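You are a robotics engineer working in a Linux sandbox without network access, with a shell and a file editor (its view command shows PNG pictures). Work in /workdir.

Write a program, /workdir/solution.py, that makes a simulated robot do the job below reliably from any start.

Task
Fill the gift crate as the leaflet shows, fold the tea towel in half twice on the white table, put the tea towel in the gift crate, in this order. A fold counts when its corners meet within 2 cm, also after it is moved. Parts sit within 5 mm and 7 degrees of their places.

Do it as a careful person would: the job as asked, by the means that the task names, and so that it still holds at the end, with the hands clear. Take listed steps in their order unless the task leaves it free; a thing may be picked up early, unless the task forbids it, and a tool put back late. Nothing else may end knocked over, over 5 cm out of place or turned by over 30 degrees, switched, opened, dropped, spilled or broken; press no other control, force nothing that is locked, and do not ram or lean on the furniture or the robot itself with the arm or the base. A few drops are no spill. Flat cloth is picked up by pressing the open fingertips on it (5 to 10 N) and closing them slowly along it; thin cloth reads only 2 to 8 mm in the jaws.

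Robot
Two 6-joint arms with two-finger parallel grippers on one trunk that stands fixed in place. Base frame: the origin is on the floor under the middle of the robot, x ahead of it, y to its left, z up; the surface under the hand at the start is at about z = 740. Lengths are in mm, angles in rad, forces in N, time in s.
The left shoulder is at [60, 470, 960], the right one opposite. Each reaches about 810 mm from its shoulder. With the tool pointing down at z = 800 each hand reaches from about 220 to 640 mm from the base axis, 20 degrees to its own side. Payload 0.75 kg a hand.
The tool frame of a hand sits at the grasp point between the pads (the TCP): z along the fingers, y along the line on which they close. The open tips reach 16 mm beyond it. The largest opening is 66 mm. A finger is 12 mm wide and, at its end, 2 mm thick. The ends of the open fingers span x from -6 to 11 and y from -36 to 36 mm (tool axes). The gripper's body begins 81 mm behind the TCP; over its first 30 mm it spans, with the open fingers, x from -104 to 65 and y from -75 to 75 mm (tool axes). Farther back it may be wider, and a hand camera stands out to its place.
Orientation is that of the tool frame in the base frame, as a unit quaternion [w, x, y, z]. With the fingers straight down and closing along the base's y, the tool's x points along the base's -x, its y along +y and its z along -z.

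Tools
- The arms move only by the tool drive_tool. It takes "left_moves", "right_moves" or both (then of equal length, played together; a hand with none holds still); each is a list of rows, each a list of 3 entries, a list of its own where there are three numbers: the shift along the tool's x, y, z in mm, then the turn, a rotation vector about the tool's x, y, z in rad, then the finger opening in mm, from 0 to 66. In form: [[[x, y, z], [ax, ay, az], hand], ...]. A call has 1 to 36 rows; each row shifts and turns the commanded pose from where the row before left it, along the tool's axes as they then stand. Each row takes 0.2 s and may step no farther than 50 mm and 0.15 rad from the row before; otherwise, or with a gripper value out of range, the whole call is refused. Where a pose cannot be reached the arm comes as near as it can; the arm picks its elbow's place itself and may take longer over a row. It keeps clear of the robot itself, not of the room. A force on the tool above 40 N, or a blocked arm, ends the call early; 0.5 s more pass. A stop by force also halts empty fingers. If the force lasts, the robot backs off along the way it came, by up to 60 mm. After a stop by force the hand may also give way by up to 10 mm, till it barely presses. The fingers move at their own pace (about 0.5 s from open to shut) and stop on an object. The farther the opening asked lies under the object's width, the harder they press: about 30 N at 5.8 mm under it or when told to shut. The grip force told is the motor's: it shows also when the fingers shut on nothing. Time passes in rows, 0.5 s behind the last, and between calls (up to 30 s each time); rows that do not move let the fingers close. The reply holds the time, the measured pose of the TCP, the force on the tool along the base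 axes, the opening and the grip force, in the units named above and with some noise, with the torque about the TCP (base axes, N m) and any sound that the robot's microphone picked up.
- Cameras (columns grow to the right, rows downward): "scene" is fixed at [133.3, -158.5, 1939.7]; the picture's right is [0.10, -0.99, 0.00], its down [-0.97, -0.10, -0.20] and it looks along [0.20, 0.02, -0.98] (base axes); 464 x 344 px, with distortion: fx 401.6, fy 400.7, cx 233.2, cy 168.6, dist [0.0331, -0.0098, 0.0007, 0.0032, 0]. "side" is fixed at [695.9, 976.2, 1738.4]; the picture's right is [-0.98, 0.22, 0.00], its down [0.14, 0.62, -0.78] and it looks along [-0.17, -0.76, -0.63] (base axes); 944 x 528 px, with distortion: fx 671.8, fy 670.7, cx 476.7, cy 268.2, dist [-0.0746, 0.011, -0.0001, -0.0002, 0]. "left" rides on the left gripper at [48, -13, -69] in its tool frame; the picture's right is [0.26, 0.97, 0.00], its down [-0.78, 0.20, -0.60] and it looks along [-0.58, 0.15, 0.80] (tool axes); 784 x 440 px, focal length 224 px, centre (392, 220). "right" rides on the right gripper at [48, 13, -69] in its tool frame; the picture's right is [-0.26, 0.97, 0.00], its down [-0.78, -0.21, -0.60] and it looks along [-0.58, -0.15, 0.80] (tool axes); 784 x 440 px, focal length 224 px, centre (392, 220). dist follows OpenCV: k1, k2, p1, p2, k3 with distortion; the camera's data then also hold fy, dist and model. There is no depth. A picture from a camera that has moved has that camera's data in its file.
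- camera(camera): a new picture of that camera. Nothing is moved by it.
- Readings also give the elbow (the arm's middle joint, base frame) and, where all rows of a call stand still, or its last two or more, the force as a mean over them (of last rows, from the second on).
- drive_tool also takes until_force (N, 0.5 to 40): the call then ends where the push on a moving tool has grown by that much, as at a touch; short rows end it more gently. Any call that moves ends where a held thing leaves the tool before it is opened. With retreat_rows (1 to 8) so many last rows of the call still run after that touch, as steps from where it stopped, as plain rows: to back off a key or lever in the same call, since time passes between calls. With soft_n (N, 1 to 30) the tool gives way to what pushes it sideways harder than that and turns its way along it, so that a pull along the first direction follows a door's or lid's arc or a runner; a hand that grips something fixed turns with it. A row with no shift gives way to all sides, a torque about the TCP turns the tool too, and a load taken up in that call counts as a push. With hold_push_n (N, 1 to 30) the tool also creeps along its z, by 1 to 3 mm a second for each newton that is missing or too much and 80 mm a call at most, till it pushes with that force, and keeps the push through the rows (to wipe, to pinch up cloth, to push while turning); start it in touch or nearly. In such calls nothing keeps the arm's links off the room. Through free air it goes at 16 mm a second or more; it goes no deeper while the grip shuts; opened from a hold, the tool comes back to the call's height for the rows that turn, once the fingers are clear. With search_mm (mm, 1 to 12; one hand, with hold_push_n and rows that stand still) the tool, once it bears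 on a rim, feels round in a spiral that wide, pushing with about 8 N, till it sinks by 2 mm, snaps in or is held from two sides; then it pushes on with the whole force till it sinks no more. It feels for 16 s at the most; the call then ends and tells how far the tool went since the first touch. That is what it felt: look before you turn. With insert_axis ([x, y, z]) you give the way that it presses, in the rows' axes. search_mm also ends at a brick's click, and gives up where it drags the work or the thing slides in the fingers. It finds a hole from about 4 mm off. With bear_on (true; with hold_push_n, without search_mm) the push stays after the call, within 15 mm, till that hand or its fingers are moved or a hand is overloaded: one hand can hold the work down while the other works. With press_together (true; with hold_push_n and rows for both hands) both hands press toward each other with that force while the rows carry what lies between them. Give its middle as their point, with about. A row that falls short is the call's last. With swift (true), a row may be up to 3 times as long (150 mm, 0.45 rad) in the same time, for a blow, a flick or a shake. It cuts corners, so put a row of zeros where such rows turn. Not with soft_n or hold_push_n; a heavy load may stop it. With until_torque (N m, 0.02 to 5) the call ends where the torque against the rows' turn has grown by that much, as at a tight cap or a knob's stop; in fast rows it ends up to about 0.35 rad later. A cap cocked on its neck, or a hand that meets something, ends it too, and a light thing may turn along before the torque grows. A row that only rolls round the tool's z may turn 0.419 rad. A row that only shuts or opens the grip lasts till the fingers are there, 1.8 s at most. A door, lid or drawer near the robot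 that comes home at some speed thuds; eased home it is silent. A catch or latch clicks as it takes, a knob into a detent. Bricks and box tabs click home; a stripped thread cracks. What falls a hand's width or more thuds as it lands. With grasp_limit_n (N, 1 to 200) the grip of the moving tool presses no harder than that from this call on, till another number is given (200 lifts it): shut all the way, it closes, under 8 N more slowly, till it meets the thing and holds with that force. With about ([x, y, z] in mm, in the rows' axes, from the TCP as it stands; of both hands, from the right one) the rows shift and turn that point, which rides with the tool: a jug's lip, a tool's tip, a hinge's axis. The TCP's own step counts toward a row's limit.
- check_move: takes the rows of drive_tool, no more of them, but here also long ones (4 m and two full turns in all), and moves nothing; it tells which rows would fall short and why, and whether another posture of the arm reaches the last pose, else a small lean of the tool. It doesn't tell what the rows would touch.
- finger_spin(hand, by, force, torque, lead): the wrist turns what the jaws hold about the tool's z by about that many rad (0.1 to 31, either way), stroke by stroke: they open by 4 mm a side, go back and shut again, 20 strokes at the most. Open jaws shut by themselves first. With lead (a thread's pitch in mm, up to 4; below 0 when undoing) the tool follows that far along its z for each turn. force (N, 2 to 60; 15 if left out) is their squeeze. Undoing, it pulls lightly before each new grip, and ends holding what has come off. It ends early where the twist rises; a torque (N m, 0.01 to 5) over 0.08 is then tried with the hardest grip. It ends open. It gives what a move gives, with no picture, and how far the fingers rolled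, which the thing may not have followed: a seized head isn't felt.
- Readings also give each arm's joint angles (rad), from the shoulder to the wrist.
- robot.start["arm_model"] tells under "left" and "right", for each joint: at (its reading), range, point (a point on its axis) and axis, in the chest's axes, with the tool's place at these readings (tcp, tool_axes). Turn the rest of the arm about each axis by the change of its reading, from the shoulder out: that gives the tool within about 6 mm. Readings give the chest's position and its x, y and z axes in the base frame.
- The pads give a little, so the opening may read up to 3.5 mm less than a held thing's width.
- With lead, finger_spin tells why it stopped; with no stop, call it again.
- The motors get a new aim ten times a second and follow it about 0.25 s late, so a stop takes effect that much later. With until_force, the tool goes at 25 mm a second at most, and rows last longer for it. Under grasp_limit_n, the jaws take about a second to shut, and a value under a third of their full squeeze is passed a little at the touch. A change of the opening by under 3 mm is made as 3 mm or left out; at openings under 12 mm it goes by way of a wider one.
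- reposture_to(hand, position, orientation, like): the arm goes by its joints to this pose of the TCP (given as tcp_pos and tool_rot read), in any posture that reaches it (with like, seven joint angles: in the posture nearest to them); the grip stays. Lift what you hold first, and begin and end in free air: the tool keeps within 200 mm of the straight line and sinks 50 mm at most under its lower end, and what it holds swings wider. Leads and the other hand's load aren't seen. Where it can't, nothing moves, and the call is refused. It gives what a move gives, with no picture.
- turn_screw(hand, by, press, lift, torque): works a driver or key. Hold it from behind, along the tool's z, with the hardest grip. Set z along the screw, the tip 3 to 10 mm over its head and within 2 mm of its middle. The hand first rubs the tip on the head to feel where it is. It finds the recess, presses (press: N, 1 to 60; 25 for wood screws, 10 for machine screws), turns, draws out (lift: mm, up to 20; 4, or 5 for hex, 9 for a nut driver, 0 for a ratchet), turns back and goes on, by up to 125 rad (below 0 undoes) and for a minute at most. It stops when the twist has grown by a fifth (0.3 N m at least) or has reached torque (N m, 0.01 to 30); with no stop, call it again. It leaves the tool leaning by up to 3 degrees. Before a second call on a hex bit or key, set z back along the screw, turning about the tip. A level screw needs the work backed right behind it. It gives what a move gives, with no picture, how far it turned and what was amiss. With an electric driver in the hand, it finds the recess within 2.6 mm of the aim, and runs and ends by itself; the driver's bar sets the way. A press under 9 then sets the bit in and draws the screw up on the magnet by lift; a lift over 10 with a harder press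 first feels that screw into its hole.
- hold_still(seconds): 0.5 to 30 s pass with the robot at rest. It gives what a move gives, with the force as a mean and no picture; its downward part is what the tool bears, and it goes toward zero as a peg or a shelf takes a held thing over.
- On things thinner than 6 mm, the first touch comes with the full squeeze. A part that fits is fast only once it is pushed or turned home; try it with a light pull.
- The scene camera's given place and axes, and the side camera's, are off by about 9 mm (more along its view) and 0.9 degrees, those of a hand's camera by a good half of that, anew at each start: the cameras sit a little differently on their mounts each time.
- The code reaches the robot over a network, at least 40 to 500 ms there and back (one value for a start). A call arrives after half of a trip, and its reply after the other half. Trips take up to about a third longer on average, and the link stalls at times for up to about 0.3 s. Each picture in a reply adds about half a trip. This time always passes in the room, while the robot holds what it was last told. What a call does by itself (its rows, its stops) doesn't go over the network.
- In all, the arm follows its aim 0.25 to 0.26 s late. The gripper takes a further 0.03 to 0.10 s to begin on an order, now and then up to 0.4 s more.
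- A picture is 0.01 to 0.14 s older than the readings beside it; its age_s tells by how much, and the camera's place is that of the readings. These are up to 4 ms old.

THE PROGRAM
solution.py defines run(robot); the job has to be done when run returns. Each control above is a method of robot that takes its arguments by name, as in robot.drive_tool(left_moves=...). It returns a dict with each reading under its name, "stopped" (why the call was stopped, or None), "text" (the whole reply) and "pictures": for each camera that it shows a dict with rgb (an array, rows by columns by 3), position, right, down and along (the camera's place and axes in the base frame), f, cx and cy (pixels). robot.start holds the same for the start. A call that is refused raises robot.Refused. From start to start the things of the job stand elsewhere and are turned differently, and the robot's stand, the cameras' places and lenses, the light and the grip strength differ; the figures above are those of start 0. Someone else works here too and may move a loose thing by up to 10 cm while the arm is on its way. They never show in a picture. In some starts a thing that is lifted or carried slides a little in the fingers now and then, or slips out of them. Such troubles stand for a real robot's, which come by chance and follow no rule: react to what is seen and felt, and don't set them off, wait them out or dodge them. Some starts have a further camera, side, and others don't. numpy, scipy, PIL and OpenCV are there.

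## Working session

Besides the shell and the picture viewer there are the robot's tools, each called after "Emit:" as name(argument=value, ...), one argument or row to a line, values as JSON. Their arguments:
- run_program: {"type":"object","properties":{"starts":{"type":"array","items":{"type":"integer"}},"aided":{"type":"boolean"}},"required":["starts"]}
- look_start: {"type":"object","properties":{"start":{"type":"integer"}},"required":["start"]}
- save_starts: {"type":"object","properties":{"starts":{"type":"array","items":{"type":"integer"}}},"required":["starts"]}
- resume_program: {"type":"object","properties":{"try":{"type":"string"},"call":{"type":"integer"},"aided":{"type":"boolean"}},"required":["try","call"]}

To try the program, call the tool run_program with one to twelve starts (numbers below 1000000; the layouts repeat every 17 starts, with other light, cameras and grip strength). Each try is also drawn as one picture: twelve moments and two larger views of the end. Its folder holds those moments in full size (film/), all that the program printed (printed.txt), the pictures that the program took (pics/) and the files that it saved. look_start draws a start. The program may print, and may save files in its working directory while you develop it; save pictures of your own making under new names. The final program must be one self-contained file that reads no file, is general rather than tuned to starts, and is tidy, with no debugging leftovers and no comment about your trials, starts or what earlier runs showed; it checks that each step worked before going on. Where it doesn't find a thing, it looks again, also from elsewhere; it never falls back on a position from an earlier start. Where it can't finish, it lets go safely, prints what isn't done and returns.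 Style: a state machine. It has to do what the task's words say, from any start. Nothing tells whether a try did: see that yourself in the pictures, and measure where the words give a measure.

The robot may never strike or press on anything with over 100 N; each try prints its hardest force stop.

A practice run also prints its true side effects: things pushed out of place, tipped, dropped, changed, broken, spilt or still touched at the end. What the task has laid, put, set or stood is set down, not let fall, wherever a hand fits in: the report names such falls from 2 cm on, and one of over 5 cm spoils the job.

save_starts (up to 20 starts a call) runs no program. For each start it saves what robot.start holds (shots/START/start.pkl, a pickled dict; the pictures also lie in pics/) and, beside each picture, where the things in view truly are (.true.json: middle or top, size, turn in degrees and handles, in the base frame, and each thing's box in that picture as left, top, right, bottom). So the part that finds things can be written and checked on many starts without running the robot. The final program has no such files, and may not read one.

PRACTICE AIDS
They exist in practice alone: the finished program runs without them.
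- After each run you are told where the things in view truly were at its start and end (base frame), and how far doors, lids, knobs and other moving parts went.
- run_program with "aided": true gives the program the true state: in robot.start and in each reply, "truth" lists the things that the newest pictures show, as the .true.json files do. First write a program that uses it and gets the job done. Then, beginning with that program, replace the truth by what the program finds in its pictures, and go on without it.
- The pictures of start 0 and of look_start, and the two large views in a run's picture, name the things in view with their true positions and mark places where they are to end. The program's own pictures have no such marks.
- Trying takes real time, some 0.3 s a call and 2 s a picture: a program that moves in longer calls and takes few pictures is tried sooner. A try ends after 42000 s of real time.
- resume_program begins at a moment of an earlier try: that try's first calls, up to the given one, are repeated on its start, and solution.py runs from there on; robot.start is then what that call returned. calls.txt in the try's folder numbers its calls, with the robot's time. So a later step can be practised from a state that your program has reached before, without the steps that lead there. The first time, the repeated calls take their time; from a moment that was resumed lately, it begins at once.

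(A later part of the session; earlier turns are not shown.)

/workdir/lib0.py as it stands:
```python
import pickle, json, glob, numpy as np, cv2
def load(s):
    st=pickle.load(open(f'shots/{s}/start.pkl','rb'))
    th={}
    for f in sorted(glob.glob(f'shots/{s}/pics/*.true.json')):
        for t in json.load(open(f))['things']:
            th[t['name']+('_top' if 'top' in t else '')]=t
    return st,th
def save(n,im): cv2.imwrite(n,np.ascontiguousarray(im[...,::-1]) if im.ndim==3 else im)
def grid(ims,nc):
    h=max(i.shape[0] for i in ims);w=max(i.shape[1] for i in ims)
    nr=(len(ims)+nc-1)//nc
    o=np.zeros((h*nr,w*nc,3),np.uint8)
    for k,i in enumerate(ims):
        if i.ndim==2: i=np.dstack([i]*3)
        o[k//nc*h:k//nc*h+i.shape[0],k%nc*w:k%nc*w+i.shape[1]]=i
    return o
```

View /workdir/tmp/a.png

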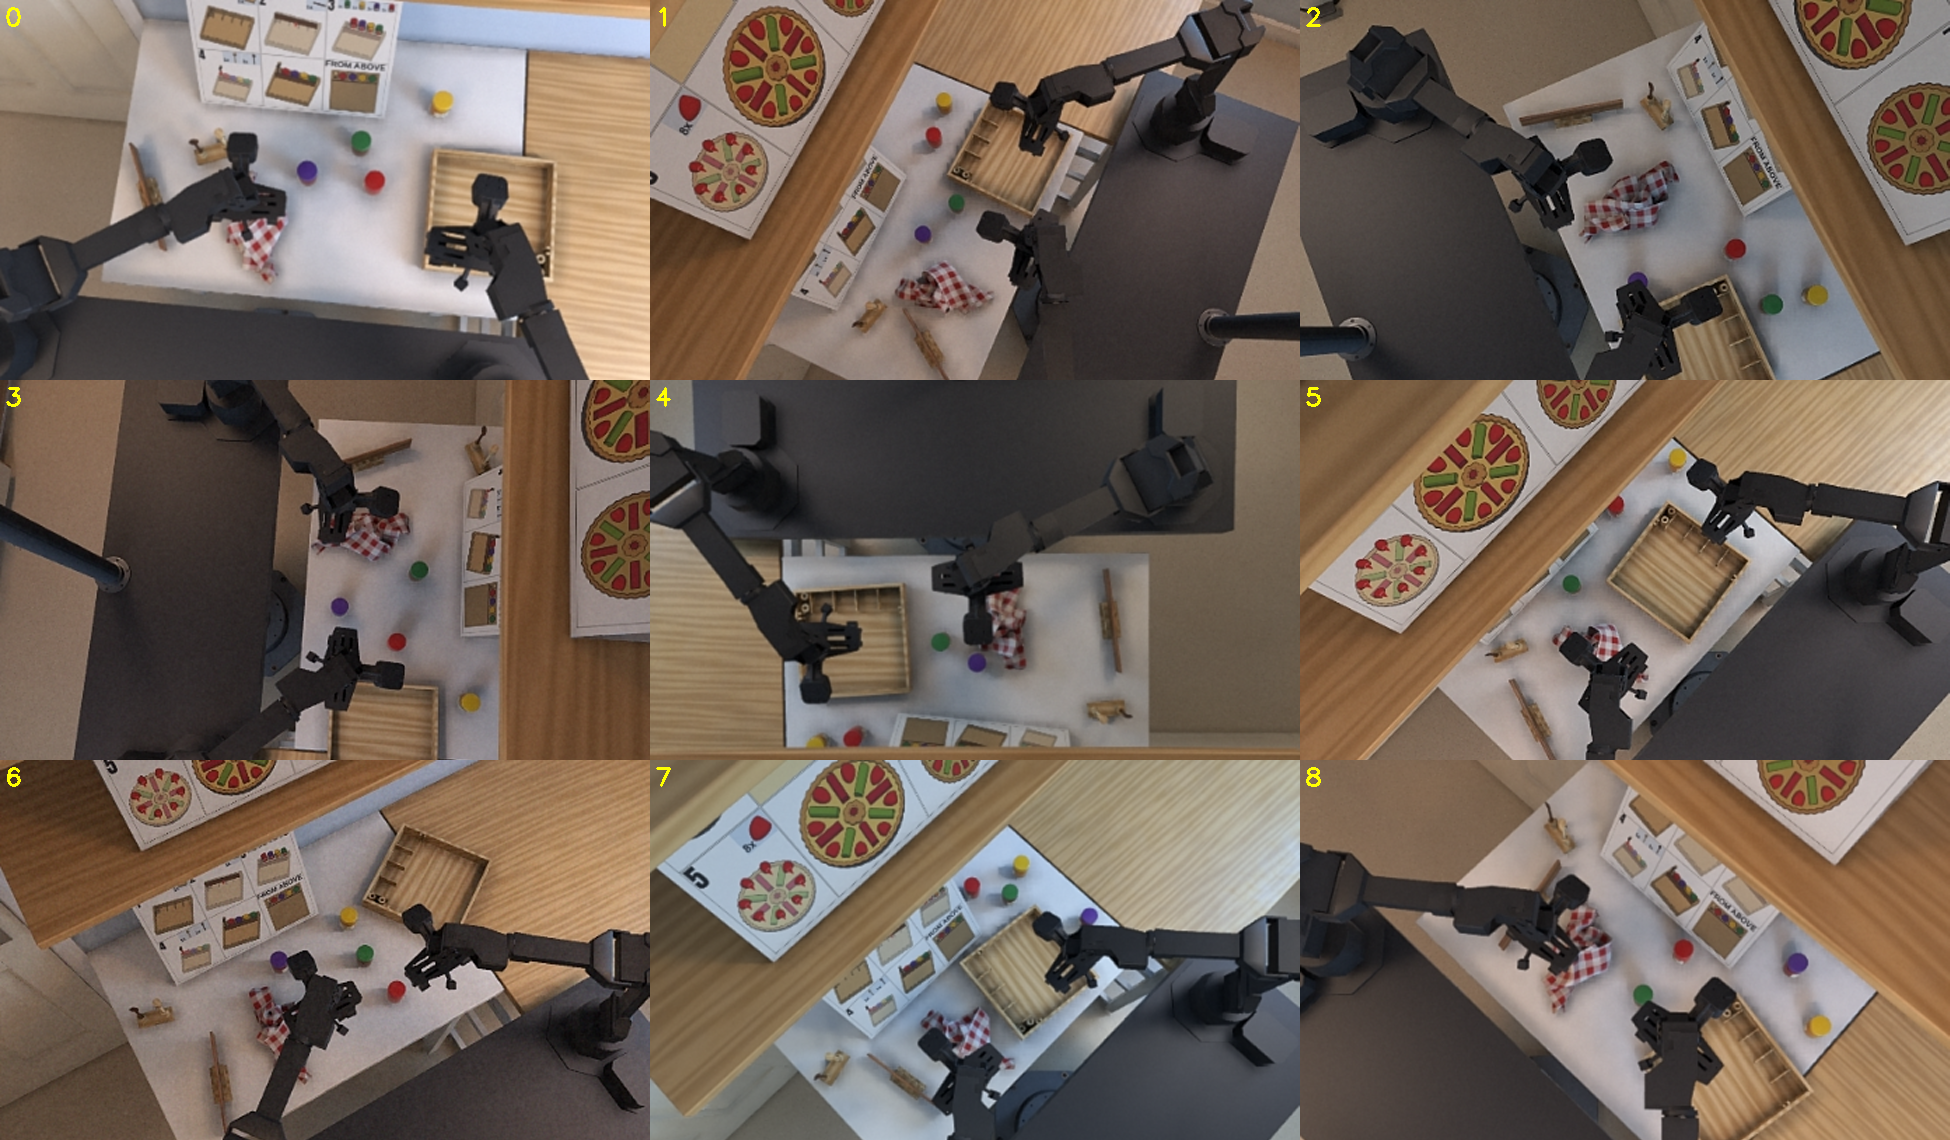

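View /workdir/tmp/b.png

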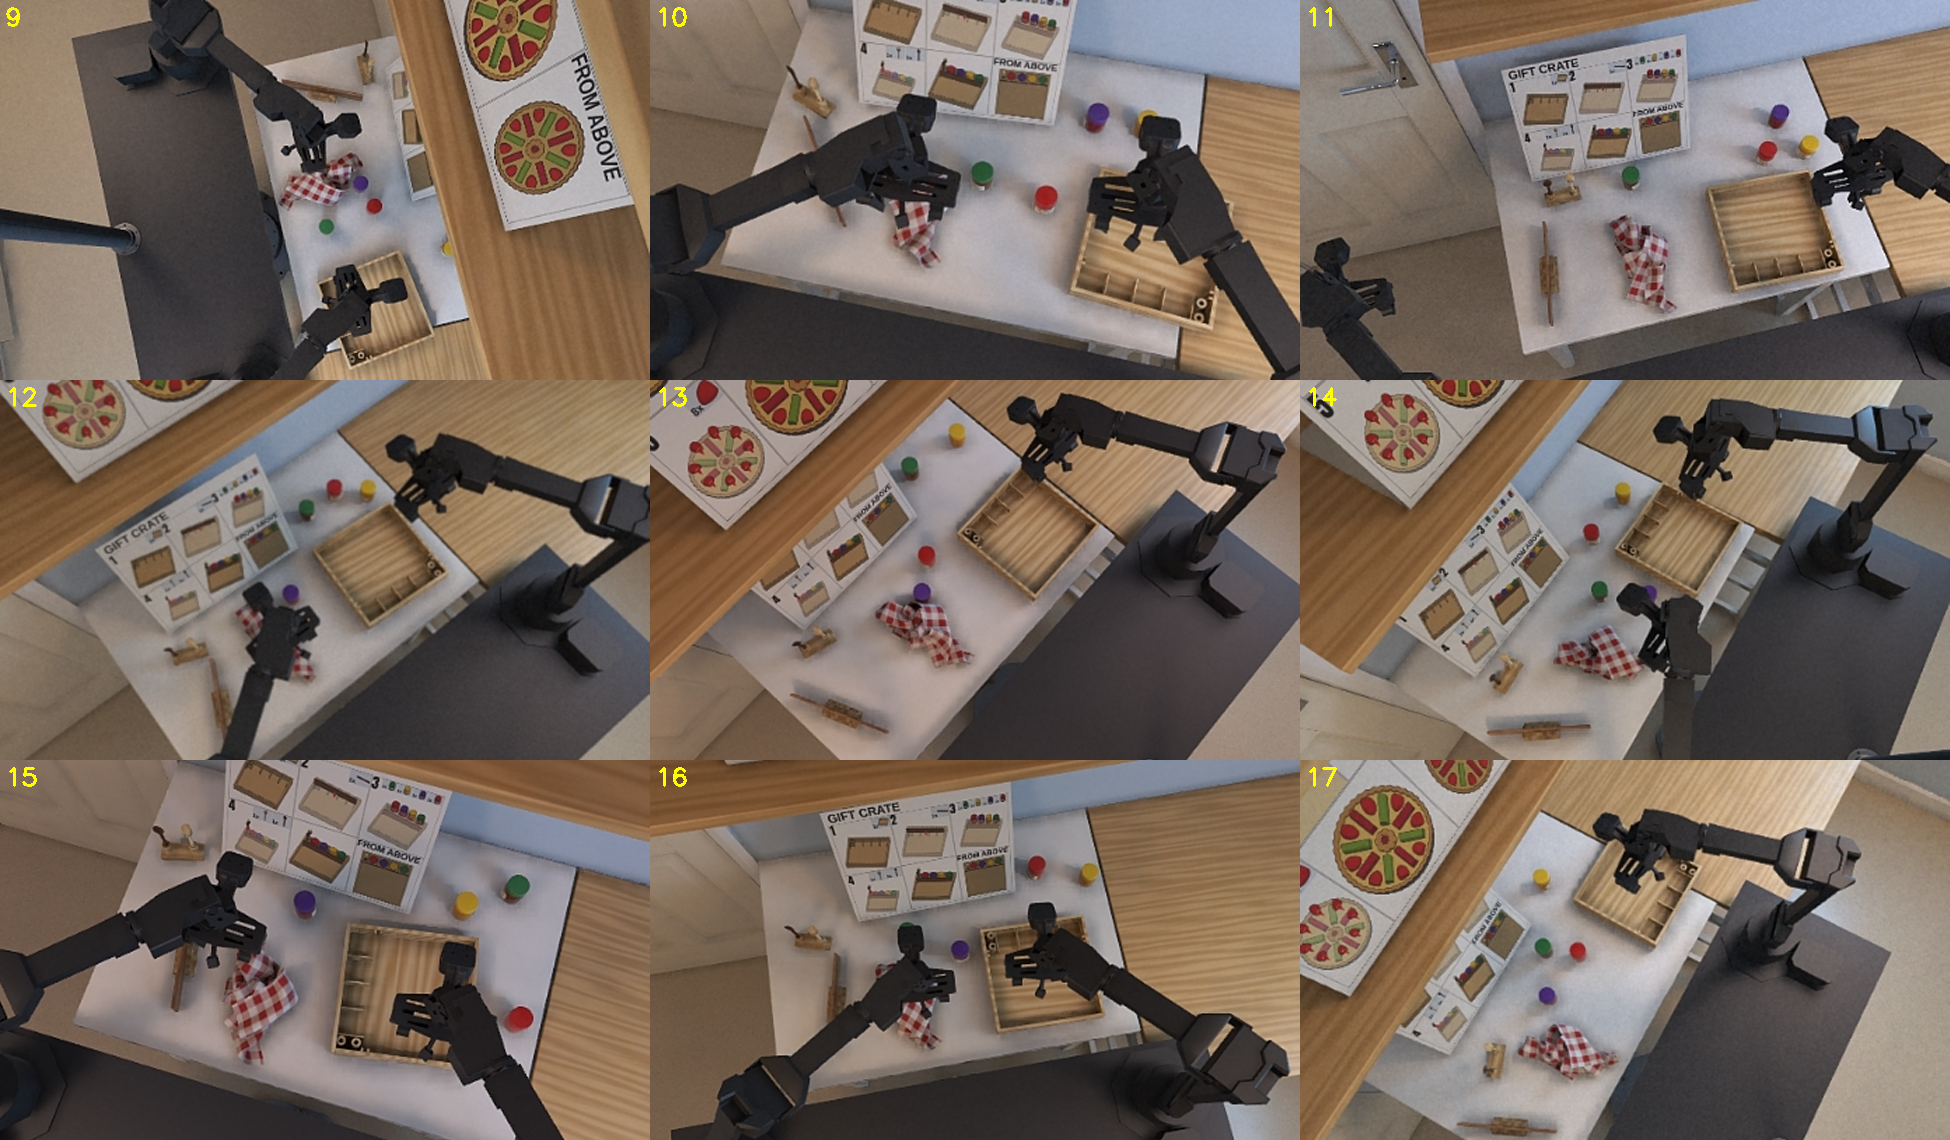

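```bash
cd /workdir && cat > solution.py <<'E'
import numpy as np, time, os, pickle, sys
from scipy.spatial.transform import Rotation as Rot
def q2R(q): return Rot.from_quat([q[1],q[2],q[3],q[0]]).as_matrix()
DOWN=np.array([[-1.,0,0],[0,1,0],[0,0,-1]])
def ori(yaw,tilt=0):
    return Rot.from_euler('z',yaw,degrees=True).as_matrix()@Rot.from_euler('y',-tilt,degrees=True).as_matrix()@DOWN
def run(robot):
    print(os.getcwd(),os.listdir('.'),[m for m in dir(robot) if m[0]!='_'])
    st=robot.start
    print(st.get('truth'))
    cmd={h:[np.array(st[h+'_tcp_pos']),q2R(st[h+'_tool_rot'])] for h in('left','right')}
    def go(h,p,R,w=66):
        p0,R0=cmd[h];p=np.array(p,float)
        rv=Rot.from_matrix(R0.T@R).as_rotvec()
        n=int(max(np.linalg.norm(p-p0)/35,np.linalg.norm(rv)/0.12,1))+1
        rows=[];Rc=R0
        for i in range(n):
            rows.append([list(Rc.T@(p-p0)/n),list(rv/n),w]);Rc=Rc@Rot.from_rotvec(rv/n).as_matrix()
        t=time.time()
        r=robot.drive_tool(**{h+'_moves':rows})
        cmd[h]=[p,R]
        print('go',h,p,n,'real',round(time.time()-t,2),'t',r['time_s'],'err',np.round(np.array(r[h+'_tcp_pos'])-p,1),np.round(Rot.from_matrix(q2R(r[h+'_tool_rot'])@R.T).as_rotvec(degrees=True),2),r[h+'_force'],r['stopped'],list(r['pictures']))
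        return r
    def pic(c):
        t=time.time();r=robot.camera(camera=c);print('pic',c,round(time.time()-t,2),r.get('time_s'),list(r));return r
    r=go('left',[400,60,930],ori(-15,30));print(r['text'])
    r=pic('left');print(r['text'])
    go('left',[560,0,930],ori(-15,30));pic('left')
    go('left',[600,-50,1000],ori(-15,40));pic('left')
    go('left',[470,150,930],ori(0,0));pic('left')
    go('left',[405,265,880],ori(24,0));pic('left')
    go('left',[400,400,900],ori(-66,0));pic('left')
    go('right',[420,-477,900],ori(0,0));pic('right')
    go('right',[350,-477,850],ori(0,-20));pic('right')
    go('right',[350,-540,830],ori(0,-20));pic('right')
    go('right',[350,-500,830],ori(-90,-10));pic('right')
    go('right',[350,-470,830],ori(90,-10));pic('right')
    pic('scene');pic('side')
E
```

```text
(no output)
```

Emit:
run_program(
  starts=[0],
  aided=true,
)

```text
start 0: the program ran to its end; ended at 29 s after 24 calls; force stops 0; side effects: none; picture: runs/002_start0/film.png
truly, at the start (base frame, mm): gift crate middle [435.0, -477.0, 760.0], turned 89.0 degrees; crate divider middle [405.0, 265.0, 767.0], turned -156.0 degrees; rhubarb sauce jar middle [480.0, -222.0, 768.0], turned 139.0 degrees; chia jam jar middle [489.0, -75.0, 768.0], turned 174.0 degrees; maple syrup jar middle [676.0, -356.0, 768.0], turned -68.0 degrees; chutney jar middle [568.0, -186.0, 768.0], turned 53.0 degrees; jam spoon middle [516.0, 164.0, 804.0], turned -68.0 degrees; syrup dipper middle [537.0, 112.0, 800.0], turned -68.0 degrees; tea towel middle [377.0, 31.0, 761.0], its own corners [[489.0, 39.0, 741.0], [388.0, 41.0, 741.0], [265.0, -34.0, 741.0], [336.0, 56.0, 791.0]], 18% lying open; white table top [530.0, -100.0, 740.0], turned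 90.0 degrees; gift crate top [465.0, -477.0, 746.0], turned -91.0 degrees; spoon holder middle [527.0, 138.0, 760.0], turned -68.0 degrees; slotted block middle [405.0, 265.0, 749.0], turned -66.0 degrees; gift crate leaflet middle [739.0, -25.0, 873.0], turned -90.0 degrees
truly, at the end (base frame, mm): gift crate middle [435.0, -477.0, 760.0], turned 89.0 degrees; crate divider middle [405.0, 265.0, 767.0], turned -156.0 degrees; rhubarb sauce jar middle [480.0, -222.0, 768.0], turned 139.0 degrees; chia jam jar middle [489.0, -75.0, 768.0], turned 174.0 degrees; maple syrup jar middle [676.0, -356.0, 768.0], turned -68.0 degrees; chutney jar middle [568.0, -186.0, 768.0], turned 53.0 degrees; jam spoon middle [516.0, 164.0, 804.0], turned -68.0 degrees; syrup dipper middle [537.0, 112.0, 800.0], turned -68.0 degrees; tea towel middle [377.0, 31.0, 761.0], its own corners [[489.0, 39.0, 741.0], [388.0, 41.0, 741.0], [265.0, -34.0, 741.0], [336.0, 56.0, 791.0]], 18% lying open; white table top [530.0, -100.0, 740.0], turned 90.0 degrees; gift crate top [465.0, -477.0, 746.0], turned -91.0 degrees; slotted block middle [405.0, 265.0, 749.0], turned -66.0 degrees; spoon holder middle [527.0, 138.0, 760.0], turned -68.0 degrees
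truly, parts that move: light switch rocker turns from -7 (shut) to 7 (open) degrees: 7 at the start, 7 to 7 on the way, 7 at the end

right_tcp_pos: [291.9, -363.3, 1022.9]
right_tool_rot: [-0.005, -0.001, 1.0, -0.002]
right_force: [-1.5, -0.9, -2.1]
right_moment: [0.05, -0.11, -0.04]
right_width: 66.0
right_grasp_force: 0.1
right_joint angles: [0.429, -0.325, 0.0, 2.032, 0.002, 1.447, 0.428]
right_elbow: [24.0, -486.2, 1262.9]
left joints allow a turn about the tool's z of: [4.014, -2.094]
chest position: [0.0, -0.0, 960.1]
chest axes: [[1.0, 0.0, 0.0], [0.0, 1.0, 0.0], [0.0, 0.0, 1.0]]
pic left 1.99 None ['stopped', 'text', 'taken', 'truth', 'pictures']
taken
go left [560.   0. 930.] 5 real 3.93 t 3.9 err [-14.5   4.1  -7.5] [0.25 0.89 0.28] [1.8, -2.4, -0.6] None []
pic left 1.29 None ['stopped', 'text', 'taken', 'truth', 'pictures']
go left [ 600.  -50. 1000.] 3 real 1.86 t 5.0 err [-52.7  52.7 -63.9] [ 1.79  9.37 -0.01] [-1.9, 1.1, 0.1] None []
pic left 1.32 None ['stopped', 'text', 'taken', 'truth', 'pictures']
go left [470. 150. 930.] 8 real 6.13 t 7.8 err [-58.4  54.  -46.3] [2.18 9.75 0.23] [4.4, -3.7, -2.1] None []
pic left 1.5 None ['stopped', 'text', 'taken', 'truth', 'pictures']
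go left [405. 265. 880.] 5 real 3.36 t 9.7 err [-65.1  55.7 -24. ] [ 1.75  9.99 -0.36] [3.0, -1.9, -1.6] None []
pic left 1.41 None ['stopped', 'text', 'taken', 'truth', 'pictures']
go left [400. 400. 900.] 14 real 9.21 t 13.4 err [-61.1  54.2 -19.3] [ 1.16  9.37 -0.17] [4.0, -0.8, -1.2] None []
pic left 2.52 None ['stopped', 'text', 'taken', 'truth', 'pictures']
go right [ 420. -477.  900.] 7 real 4.63 t 15.7 err [-3.8  1.7 -0.1] [ 0.23  0.57 -0.23] [-2.8, 0.3, -0.6] None []
pic right 1.69 None ['stopped', 'text', 'taken', 'truth', 'pictures']
go right [ 350. -477.  850.] 3 real 4.0 t 17.2 err [5.5 1.6 4. ] [ 0.36 -0.77  0.05] [0.5, 0.2, 0.9] None []
pic right 1.86 None ['stopped', 'text', 'taken', 'truth', 'pictures']
go right [ 350. -540.  830.] 2 real 2.86 t 18.5 err [-0.6  3.2  0.2] [ 0.66  0.28 -0.23] [-3.1, 1.4, 1.2] None []
pic right 2.03 None ['stopped', 'text', 'taken', 'truth', 'pictures']
go right [ 350. -500.  830.] 14 real 7.77 t 22.2 err [ 1.   1.6 -3.3] [0.47 0.7  0.39] [3.6, -1.2, -2.1] None []
pic right 1.68 None ['stopped', 'text', 'taken', 'truth', 'pictures']
go right [ 350. -470.  830.] 27 real 13.71 t 28.5 err [ 1.   0.7 -1.9] [ 0.51  0.5  -0.78] [3.9, 0.4, -2.1] None []
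pic right 1.76 None ['stopped', 'text', 'taken', 'truth', 'pictures']
pic scene 1.13 None ['stopped', 'text', 'taken', 'truth', 'pictures']
pic side 2.67 None ['stopped', 'text', 'taken', 'truth', 'pictures']
```

```bash
cd /workdir && ls -R runs/002_start0 | head -70; head -c 5000 runs/002_start0/printed.txt | cut -c1-600; cat runs/002_start0/calls.txt | cut -c1-200 | head
```

```text
runs/002_start0:
calls.txt
film
film.png
pics
printed.txt
solution.py

runs/002_start0/film:
00_0s.png
01_5s.png
02_5s.png
03_13s.png
04_13s.png
05_19s.png
06_19s.png
07_28s.png
08_28s.png
09_29s.png
10_29s.png
11_29s.png

runs/002_start0/pics:
000_left.json
000_left.png
000_right.json
000_right.png
000_scene.json
000_scene.png
000_side.json
000_side.png
002_left.json
002_left.png
004_left.json
004_left.png
006_left.json
006_left.png
009_left.json
009_left.png
011_left.json
011_left.png
014_left.json
014_left.png
016_right.json
016_right.png
018_right.json
018_right.png
021_right.json
021_right.png
023_right.json
023_right.png
026_right.json
026_right.png
027_scene.json
027_scene.png
028_side.json
028_side.png
/workdir/runs/002_start0 ['.link', 'solution.py', 'printed.txt', 'pics'] ['Refused', 'start']
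[{'name': 'gift crate', 'centre': [435.0, -477.0, 760.0], 'size': [266.0, 266.0, 40.0], 'yaw': 89.0, 'tilt': 0, 'foot_top_z': [740.0, 780.0]}, {'name': 'crate divider', 'centre': [405.0, 265.0, 767.0], 'size': [248.0, 6.0, 42.0], 'yaw': -156.0, 'tilt': 0, 'foot_top_z': [746.0, 788.0]}, {'name': 'rhubarb sauce jar', 'centre': [480.0, -222.0, 768.0], 'size': [45.0, 45.0, 57.0], 'yaw': 139.0, 'tilt': 0, 'foot_top_z': [740.0, 797.0]}, {'name': 'chia jam jar', 'centre': [489.0, -75.0, 768.0], 'size': [45.0, 45.0, 57.0], 'yaw': 174.0, 'tilt': 0, 'foot_top_z': [740.0, 797.0]}, {'name': 'maple syrup j
go left [400.  60. 930.] 5 real 4.67 t 1.6 err [ 0.  -0.8 -6.7] [0.51 1.11 0.35] [3.5, -4.9, -0.4] None []
time_s: 1.6
left_tcp_pos: [400.0, 59.2, 923.3]
left_tool_rot: [0.247, 0.124, 0.961, -0.03]
left_force: [3.5, -4.9, -0.4]
left_moment: [0.02, 0.08, 0.01]
left_width: 66.0
left_grasp_force: 0.1
left_joint angles: [1.004, 0.431, 0.0, 1.511, -0.447, 0.869, 0.981]
left_elbow: [157.1, 319.0, 1208.0]
right_tcp_pos: [291.9, -363.3, 1022.9]
right_tool_rot: [-0.005, -0.001, 1.0, -0.002]
right_force: [-1.5, -0.9, -2.1]
right_moment: [0.05, -0.11, -0.04]
right_width: 66.0
right_grasp_force: 0.1
right_joint angles: [0.429, -0.325, 0.0, 2.032, 0.002, 1.447, 0.428]
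right_elbow: [24.0, -486.2, 1262.9]
left joints allow a turn about the tool's z of: [4.014, -2.094]
chest position: [0.0, -0.0, 960.1]
chest axes: [[1.0, 0.0, 0.0], [0.0, 1.0, 0.0], [0.0, 0.0, 1.0]]
pic left 1.99 None ['stopped', 'text', 'taken', 'truth', 'pictures']
taken
go left [560.   0. 930.] 5 real 3.93 t 3.9 err [-14.5   4.1  -7.5] [0.25 0.89 0.28] [1.8, -2.4, -0.6] None []
pic left 1.29 None ['stopped', 'text', 'taken', 'truth', 'pictures']
go left [ 600.  -50. 1000.] 3 real 1.86 t 5.0 err [-52.7  52.7 -63.9] [ 1.79  9.37 -0.01] [-1.9, 1.1, 0.1] None []
pic left 1.32 None ['stopped', 'text', 'taken', 'truth', 'pictures']
go left [470. 150. 930.] 8 real 6.13 t 7.8 err [-58.4  54.  -46.3] [2.18 9.75 0.23] [4.4, -3.7, -2.1] None []
pic left 1.5 None ['stopped', 'text', 'taken', 'truth', 'pictures']
go left [405. 265. 880.] 5 real 3.36 t 9.7 err [-65.1  55.7 -24. ] [ 1.75  9.99 -0.36] [3.0, -1.9, -1.6] None []
pic left 1.41 None ['stopped', 'text', 'taken', 'truth', 'pictures']
go left [400. 400. 900.] 14 real 9.21 t 13.4 err [-61.1  54.2 -19.3] [ 1.16  9.37 -0.17] [4.0, -0.8, -1.2] None []
pic left 2.52 None ['stopped', 'text', 'taken', 'truth', 'pictures']
go right [ 420. -477.  900.] 7 real 4.63 t 15.7 err [-3.8  1.7 -0.1] [ 0.23  0.57 -0.23] [-2.8, 0.3, -0.6] None []
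pic right 1.69 None ['stopped', 'text', 'taken', 'truth', 'pictures']
go right [ 350. -477.  850.] 3 real 4.0 t 17.2 err [5.5 1.6 4. ] [ 0.36 -0.77  0.05] [0.5, 0.2, 0.9] None []
pic right 1.86 None ['stopped', 'text', 'taken', 'truth', 'pictures']
go right [ 350. -540.  830.] 2 real 2.86 t 18.5 err [-0.6  3.2  0.2] [ 0.66  0.28 -0.23] [-3.1, 1.4, 1.2] None []
pic right 2.03 None ['stopped', 'text', 'taken', 'truth', 'pictures']
go right [ 350. -500.  830.] 14 real 7.77 t 22.2 err [ 1.   1.6 -3.3] [0.47 0.7  0.39] [3.6, -1.2, -2.1] None []
pic right 1.68 None ['stopped', 'text', 'taken', 'truth', 'pictures']
go right [ 350. -470.  830.] 27 real 13.71 t 28.5 err [ 1.   0.7 -1.9] [ 0.51  0.5  -0.78] [3.9, 0.4, -2.1] None []
pic right 1.76 None ['stopped', 'text', 'taken', 'truth', 'pictures']
pic scene 1.13 None ['stopped', 'text', 'taken', 'truth', 'pictures']
pic sid
1 1.6 s drive_tool
2 1.8 s camera
3 3.9 s drive_tool
4 4.0 s camera
5 5.0 s drive_tool
6 5.1 s camera
7 7.8 s drive_tool
8 7.9 s camera
9 9.7 s drive_tool
10 9.8 s camera
```

```bash
cd /workdir && python3 -c "
from lib0 import *
d='runs/002_start0/pics/'
ims=[cv2.imread(d+n+'.png')[::-1,::-1,::-1] for n in ['002_left','004_left','006_left','009_left','011_left','014_left']]
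save('tmp/a.png',grid(ims,2))
ims=[cv2.imread(d+n+'.png')[::-1,::-1,::-1] for n in ['016_right','018_right','021_right','023_right','026_right']]
save('tmp/b.png',grid(ims,2))
"
```

```text
(no output)
```

View /workdir/tmp/a.png

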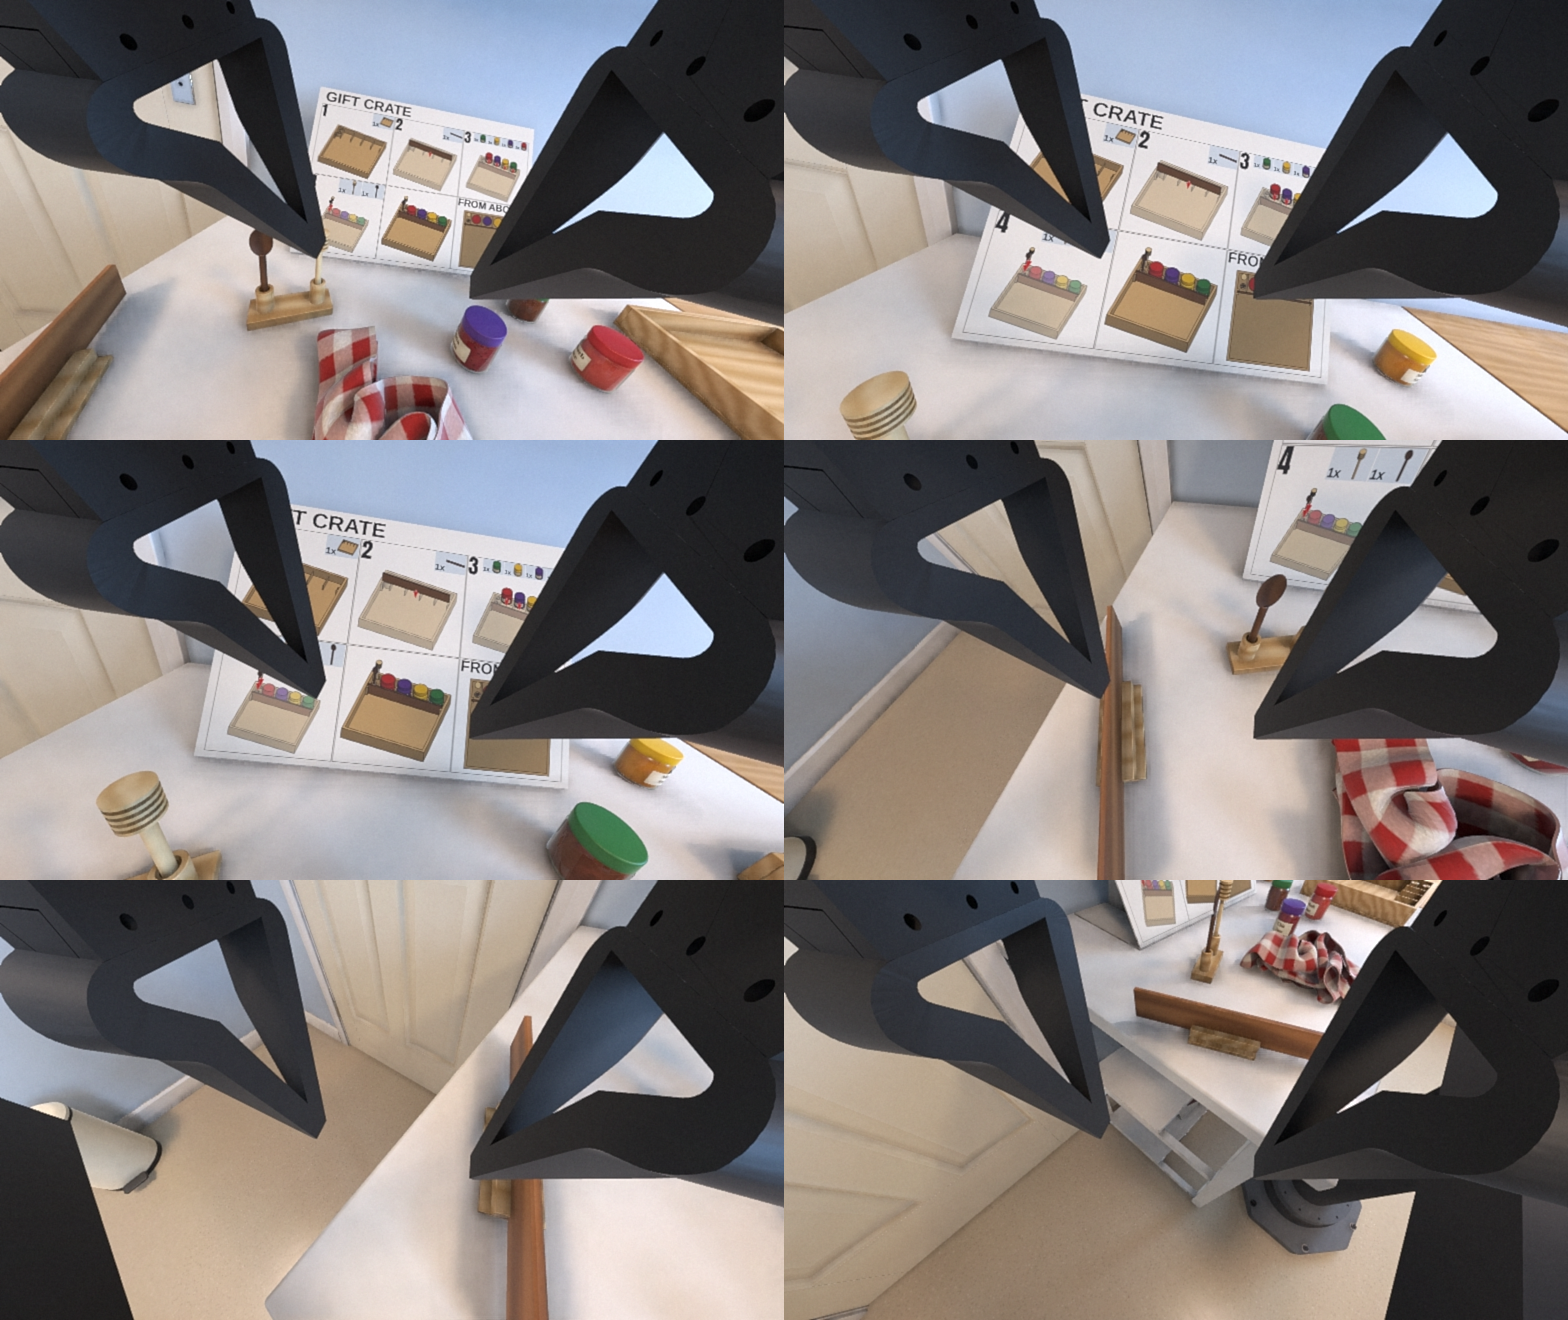

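View /workdir/tmp/b.png

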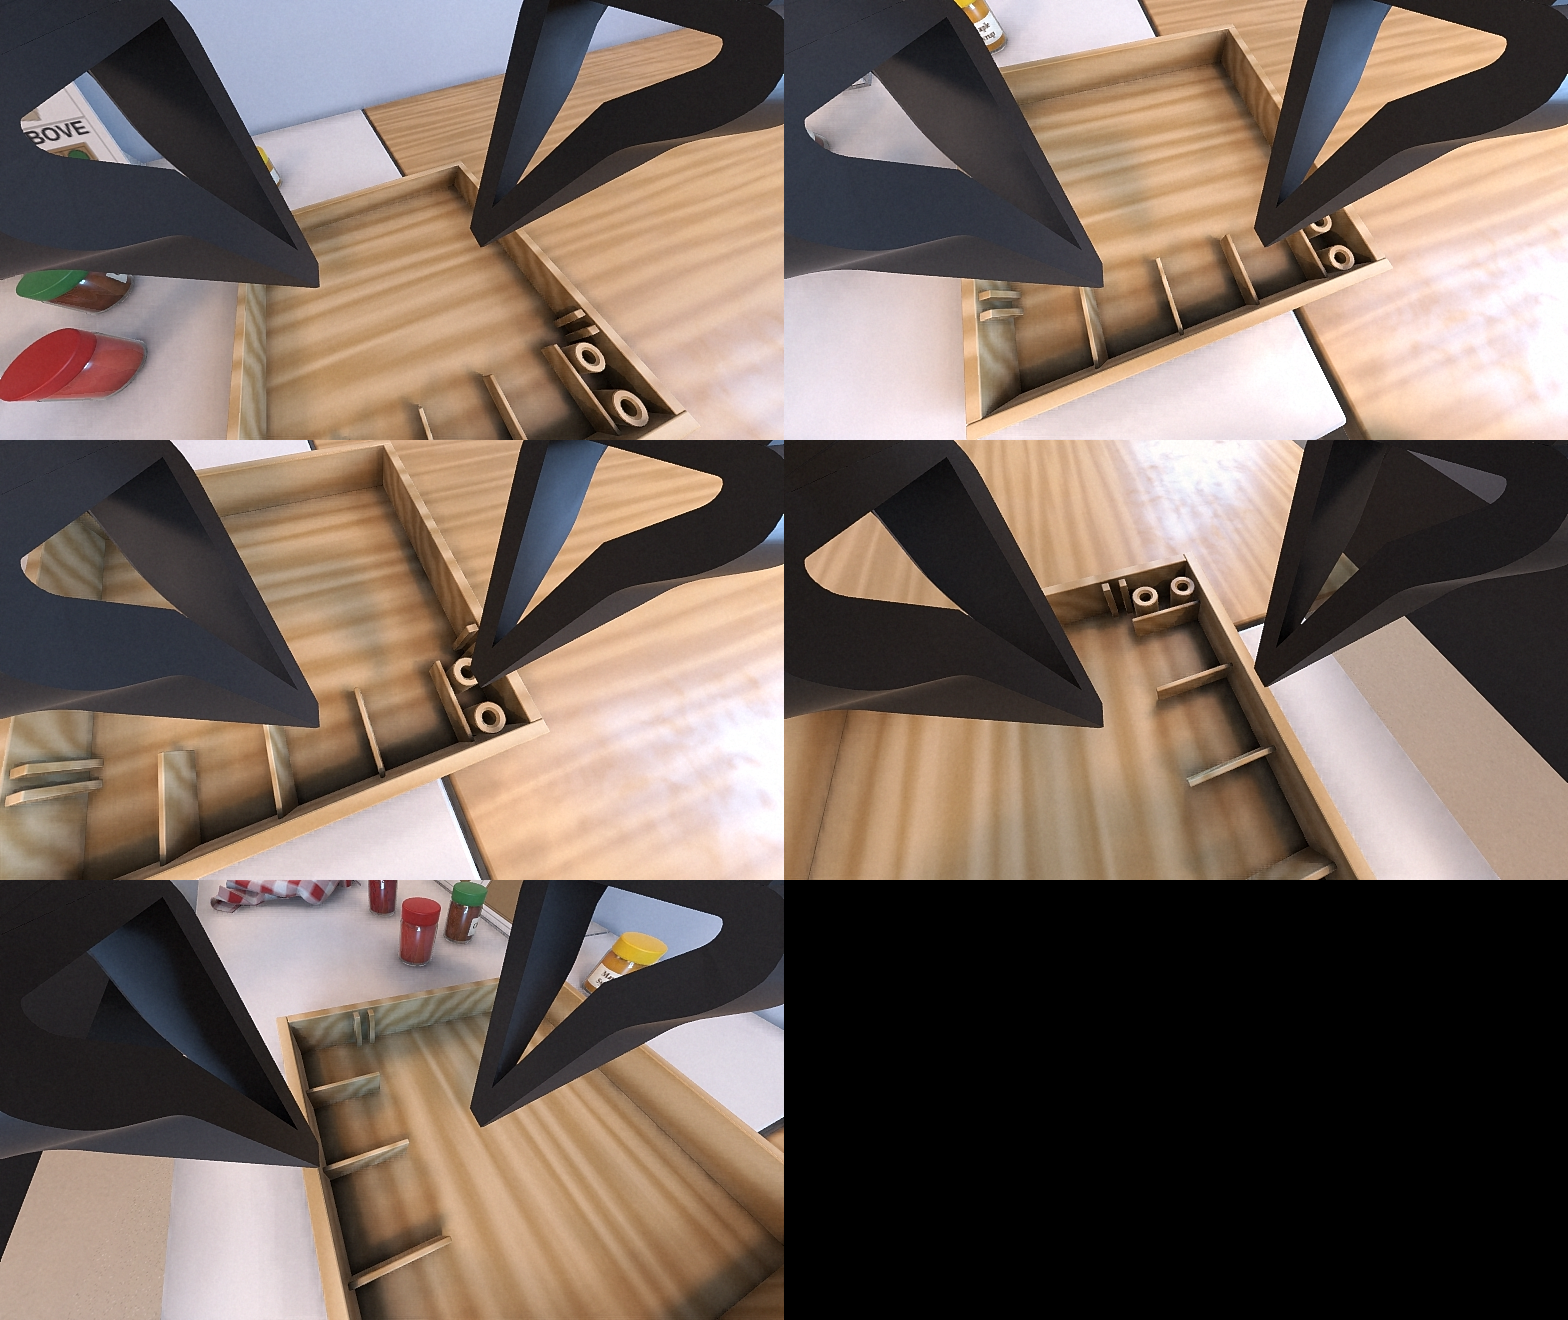

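```bash
mkdir -p /workdir/src /workdir/exp && cd /workdir
cat > src/a_geom.py <<'E'
import math

import cv2
import numpy as np
from scipy import ndimage
from scipy.optimize import least_squares
from scipy.spatial.transform import Rotation

cv2.setNumThreads(1)

# --------------------------------------------------------------------------
# Geometry. Poses are 4x4 matrices, lengths mm, angles rad.
# --------------------------------------------------------------------------

DEG = math.pi / 180
EX, EY, UP = np.eye(3)
TOOL_DOWN = np.diag([-1.0, 1.0, -1.0])


def vec(*v):
    return np.array(v, float)


def norm(v):
    return float(np.linalg.norm(v))


def unit(v):
    v = np.asarray(v, float)
    return v / (np.linalg.norm(v, axis=-1, keepdims=True) + 1e-12)


def wrap(angle, period=2 * math.pi):
    return (angle + period / 2) % period - period / 2


def heading(v):
    return math.atan2(v[1], v[0])


def toward(angle):
    return vec(math.cos(angle), math.sin(angle), 0)


def at_height(p, z):
    return vec(p[0], p[1], z)


def rot(v):
    return cv2.Rodrigues(np.asarray(v, float))[0]


def rotvec(R):
    return Rotation.from_matrix(R).as_rotvec()


def pose(p=(0, 0, 0), R=np.eye(3)):
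    T = np.eye(4)
    T[:3, :3], T[:3, 3] = R, p
    return T


def twist(x):
    return pose(x[:3], rot(x[3:6]))


def inv(T):
    return pose(-T[:3, :3].T @ T[:3, 3], T[:3, :3].T)


def apply(T, points):
    return np.asarray(points, float) @ T[:3, :3].T + T[:3, 3]


def shifted(T, d):
    return pose(T[:3, 3] + d, T[:3, :3])


def nudged(T, x):
    """T shifted by x[:3] and turned about its own origin by x[3:], both in base axes."""
    return pose(T[:3, 3] + x[:3], rot(x[3:6]) @ T[:3, :3])


def gap(A, B):
    """The nudge that takes A to B."""
    return np.r_[B[:3, 3] - A[:3, 3], rotvec(B[:3, :3] @ A[:3, :3].T)]


def downward(yaw, lean=0.0, lean_to=None):
    """Tool axes: fingers down, camera looking toward yaw, tips leaning toward lean_to."""
    lean_to = yaw if lean_to is None else lean_to
    return rot(-lean * toward(lean_to + math.pi / 2)) @ rot(yaw * UP) @ TOOL_DOWN
E
cat > exp/core0.py <<'E'

FLANGE = np.array([[0.0, 0, 1], [0, 1, 0], [-1, 0, 0]])
class Arm:
    def __init__(self, side, start):
        m = start["arm_model"][side]
        self.side = side
        s = 1 if side == "right" else -1
        self.signs = vec(s, 1, 1, s, 1, s)
        pts = np.array(m["point"]) + start["chest position"]
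        self.shoulder = pts[1]
        self.upper, self.fore = norm(pts[3] - pts[1]), norm(pts[5] - pts[3])
        self.hand = norm(np.array(m["tcp"]) + start["chest position"] - pts[5])
        self.limits = np.delete(np.array(m["range"]), 2, 0)
        at = np.delete(m["at"], 2) * self.signs
        e = pts[3] - pts[1]
        self.crook = math.atan2(e @ toward(at[0]), e[2]) - at[1]
        self.read(start)
        self.command = self.reading.copy()
        self.opening = self.width
    def read(self, r):
        w, x, y, z = r[self.side + "_tool_rot"]
        self.reading = pose(r[self.side + "_tcp_pos"], Rotation.from_quat([x, y, z, w]).as_matrix())
        self.joints = np.delete(r[self.side + "_joint angles"], 2) * self.signs
        self.force = np.array(r[self.side + "_force"])
        self.width = r[self.side + "_width"]
    def chain(self, q):
        R0 = rot(q[0] * UP)
        elbow = self.shoulder + R0 @ rot((q[1] + self.crook) * EY) @ UP * self.upper
        R2 = R0 @ rot((q[1] + q[2] - math.pi / 2) * EY)
        wrist = elbow + R2[:, 0] * self.fore
        R4 = R2 @ rot(q[3] * EX) @ rot(q[4] * EY)
        T = pose(wrist + R4[:, 0] * self.hand, R4 @ rot(q[5] * EX) @ FLANGE)
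        return T, np.array([self.shoulder, self.shoulder, elbow, wrist, wrist, wrist]), np.array([UP, R0[:, 1], R0[:, 1], R2[:, 0], R4[:, 1], R4[:, 0]])
    def fk(self, q): return self.chain(q)[0]
    def ik(self, T, slack=8):
        w = T[:3, 3] - T[:3, 2] * self.hand - self.shoulder
        d = norm(w)
        if not 120 < d < self.upper + self.fore - slack: return None
        yaw = heading(w)
        rise = math.atan2(w[2], math.hypot(w[0], w[1]))
        a = math.acos((self.upper**2 + d * d - self.fore**2) / (2 * self.upper * d))
        b = math.acos((self.fore**2 + d * d - self.upper**2) / (2 * self.fore * d))
        q1 = math.pi / 2 - rise - a - self.crook
        pitch = b - rise
        M = (rot(yaw * UP) @ rot(pitch * EY)).T @ T[:3, :3] @ FLANGE.T
        q = vec(yaw, q1, pitch + math.pi / 2 - q1, math.atan2(M[1, 0], -M[2, 0]), math.acos(np.clip(M[0, 0], -1, 1)), math.atan2(M[0, 1], M[0, 2]))
        if np.any(q < self.limits[:, 0] + 0.05) or np.any(q > self.limits[:, 1] - 0.05): return None
        return q
class Bot:
    def __init__(self, robot):
        self.robot = robot
        self.L, self.R = Arm('left', robot.start), Arm('right', robot.start)
    def play(self, paths, **kw):
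        n = max(len(p) for p in paths.values())
        for i in range(0, n, 36):
            args = {}
            for a, p in paths.items():
                p = p + [p[-1]] * (n - len(p)); rows = []
                for T, w in p[i:i + 36]:
                    D = inv(a.command) @ T
                    rows.append([D[:3, 3].tolist(), rotvec(D[:3, :3]).tolist(), float(w)])
                    a.command, a.opening = T, w
                args[a.side + '_moves'] = rows
            r = self.robot.drive_tool(**args, **kw)
            self.L.read(r); self.R.read(r); self.last = r
            if r['stopped'] or 'hold_push_n' in kw:
                print('STOP', r['stopped'])
                for a in paths: a.command = a.reading.copy()
                break
        return r
    def line(self, a, T, w=None, step=45, turn=0.14, frm=None, n=None):
        frm = a.command if frm is None else frm
        g = gap(frm, T)
        n = n or max(1, math.ceil(max(norm(g[:3]) / step, norm(g[3:]) / turn)))
        return [(nudged(frm, g * (i + 1) / n), a.opening if w is None else w) for i in range(n)]
    def swing(self, a, T, w=None, step=45, turn=0.14):
        q0, q1 = a.ik(a.command, 0), a.ik(T)
        if q0 is None: q0 = a.joints
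        for n in range(1, 200):
            P = [a.command] + [a.fk(q0 + (q1 - q0) * (i + 1) / n) for i in range(n)]
            G = [gap(A, B) for A, B in zip(P, P[1:])]
            if all(norm(g[:3]) < step and norm(g[3:]) < turn for g in G): break
        return [(T, a.opening if w is None else w) for T in P[1:]]
    def pic(self, c): return self.robot.camera(camera=c)
E
cat > exp/logger.py <<'E'

import pickle as _pk, time as _time
np.set_printoptions(precision=2, suppress=True, linewidth=200)
class _Log:
    def __init__(s, robot):
        s._r = robot; s.start = robot.start; s.Refused = robot.Refused; s.n = 0
        s.f = open('log.pkl', 'wb'); s.t0 = _time.time(); s.truth = {}; s.now = 0
        import os; os.makedirs('im', exist_ok=True)
        s._put('start', {}, robot.start)
    def _put(s, name, kw, r):
        d = dict(r); d['pictures'] = {}
        s.now = r.get('time_s', s.now)
        for t in r.get('truth') or []: s.truth[t['name'] + ('_top' if 'top' in t else '')] = t
        for c, p in (r.get('pictures') or {}).items():
            fn = 'im/%03d_%s.png' % (s.n, c); cv2.imwrite(fn, np.ascontiguousarray(p['rgb'][..., ::-1]))
            d['pictures'][c] = dict(p, rgb=fn)
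        _pk.dump((s.n, name, kw, d, _time.time() - s.t0), s.f); s.f.flush()
    def __getattr__(s, name):
        def call(**kw):
            r = getattr(s._r, name)(**kw); s.n += 1; s._put(name, kw, r); return r
        return call
_run = run
def run(robot):
    global LOG
    LOG = _Log(robot); print('began', _time.strftime('%H:%M:%S'))
    try: _run(LOG)
    finally: print('ended', _time.strftime('%H:%M:%S'), 'real', round(_time.time() - LOG.t0), 'cpu', round(_time.process_time()), 'sim', LOG.now)
E
cat > exp/e1.py <<'E'

def run(robot):
    b = Bot(robot); th = robot.truth; rng = np.random.default_rng(1)
    for a in (b.L, b.R): print(gap(a.fk(a.joints), a.reading), a.ik(a.reading) - a.joints)
    c = np.array(th['gift crate']['centre'])
    park = {b.L: pose((330, 420, 1000), downward(0)), b.R: pose((300, -600, 1000), downward(0))}
    def rep(a, T, tag):
        g = gap(T, a.reading); print(tag, robot.n, robot.now, a.side, g[:3], g[3:] / DEG, a.force, flush=True)
    b.play({b.L: b.swing(b.L, park[b.L])})
    for a, n in ((b.R, 16), (b.L, 8)):
        k = 0
        for tries in range(20000):
            yaw = heading(c - a.shoulder) + rng.uniform(-1.6, 1.6)
            R = downward(yaw, rng.uniform(-0.2, 0.7), heading(c - a.shoulder) + rng.uniform(-.6, .6))
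            T = pose(at_height(c + rng.uniform(-220, 220, 3), rng.uniform(860, 980)), R)
            if T[0, 3] > 560 or T[0,3] < 250: continue
            q = a.ik(T, 15)
            if q is None or q[4] < 0.4 or (k and norm(q - a.joints) > 1.5): continue
            d = unit(apply(inv(T), c) - vec(48, 0, -69))
            if d @ unit(vec(-0.4, 0, 0.9)) < 0.95: continue
            b.play({a: b.swing(a, T, step=70, turn=0.3)}, swift=True); rep(a, T, 'swing')
            if k % 4 == 0:
                b.pic(a.side)
                q = a.ik(T)
                b.play({a: [(a.fk(q + s * vec(.6,.6,.8,1,1,1) * DEG), 66) for s in (1.5, -1.2, 0.9, -0.6, 0.3, 0)]}); rep(a, T, ' dither')
            if k % 4 == 1:
                for i in range(3):
                    b.play({a: [(nudged(a.command, gap(a.reading, T)), 66)]}); rep(a, T, ' corr')
            b.pic(a.side); k += 1
            if k == n: break
        b.pic('scene')
        b.play({a: b.swing(a, pose((400, a.shoulder[1]*0.2, 900), downward(heading(vec(400,0,0)-a.shoulder))), step=70, turn=0.3)}, swift=True)
        for w in (66, 44, 20, 0):
            r = b.play({a: [(a.command, w)]}); print(a.width, robot.n); b.pic(a.side)
        lf = th.get('gift crate leaflet')
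        if lf:
            for dy in ((-140, -10) if a is b.R else (140,)):
                p = np.array(lf['centre']) + vec(-115, dy, -20)
                T = pose(p, downward(heading(p - a.shoulder) * 0.7, 58 * DEG))
                if a.ik(T) is not None:
                    b.play({a: b.swing(a, T, 66)}); b.pic(a.side); print('leaflet', robot.n)
        b.play({a: b.swing(a, shifted(a.command, vec(-60,0,60)))}, swift=True)
        b.play({a: b.swing(a, park[a], 66, step=70, turn=0.3)}, swift=True)
    b.pic('scene'); b.pic('side')
    print(robot.check_move(left_moves=[[[0,0,0],[0,0,0],66]])['text'])
    print(robot.check_move(left_moves=[[[-900,0,0],[0,0,0],66]])['text'])
E
cat src/a_geom.py exp/core0.py exp/e1.py exp/logger.py > solution.py; python3 -c "import solution"
```

```text
(no output)
```

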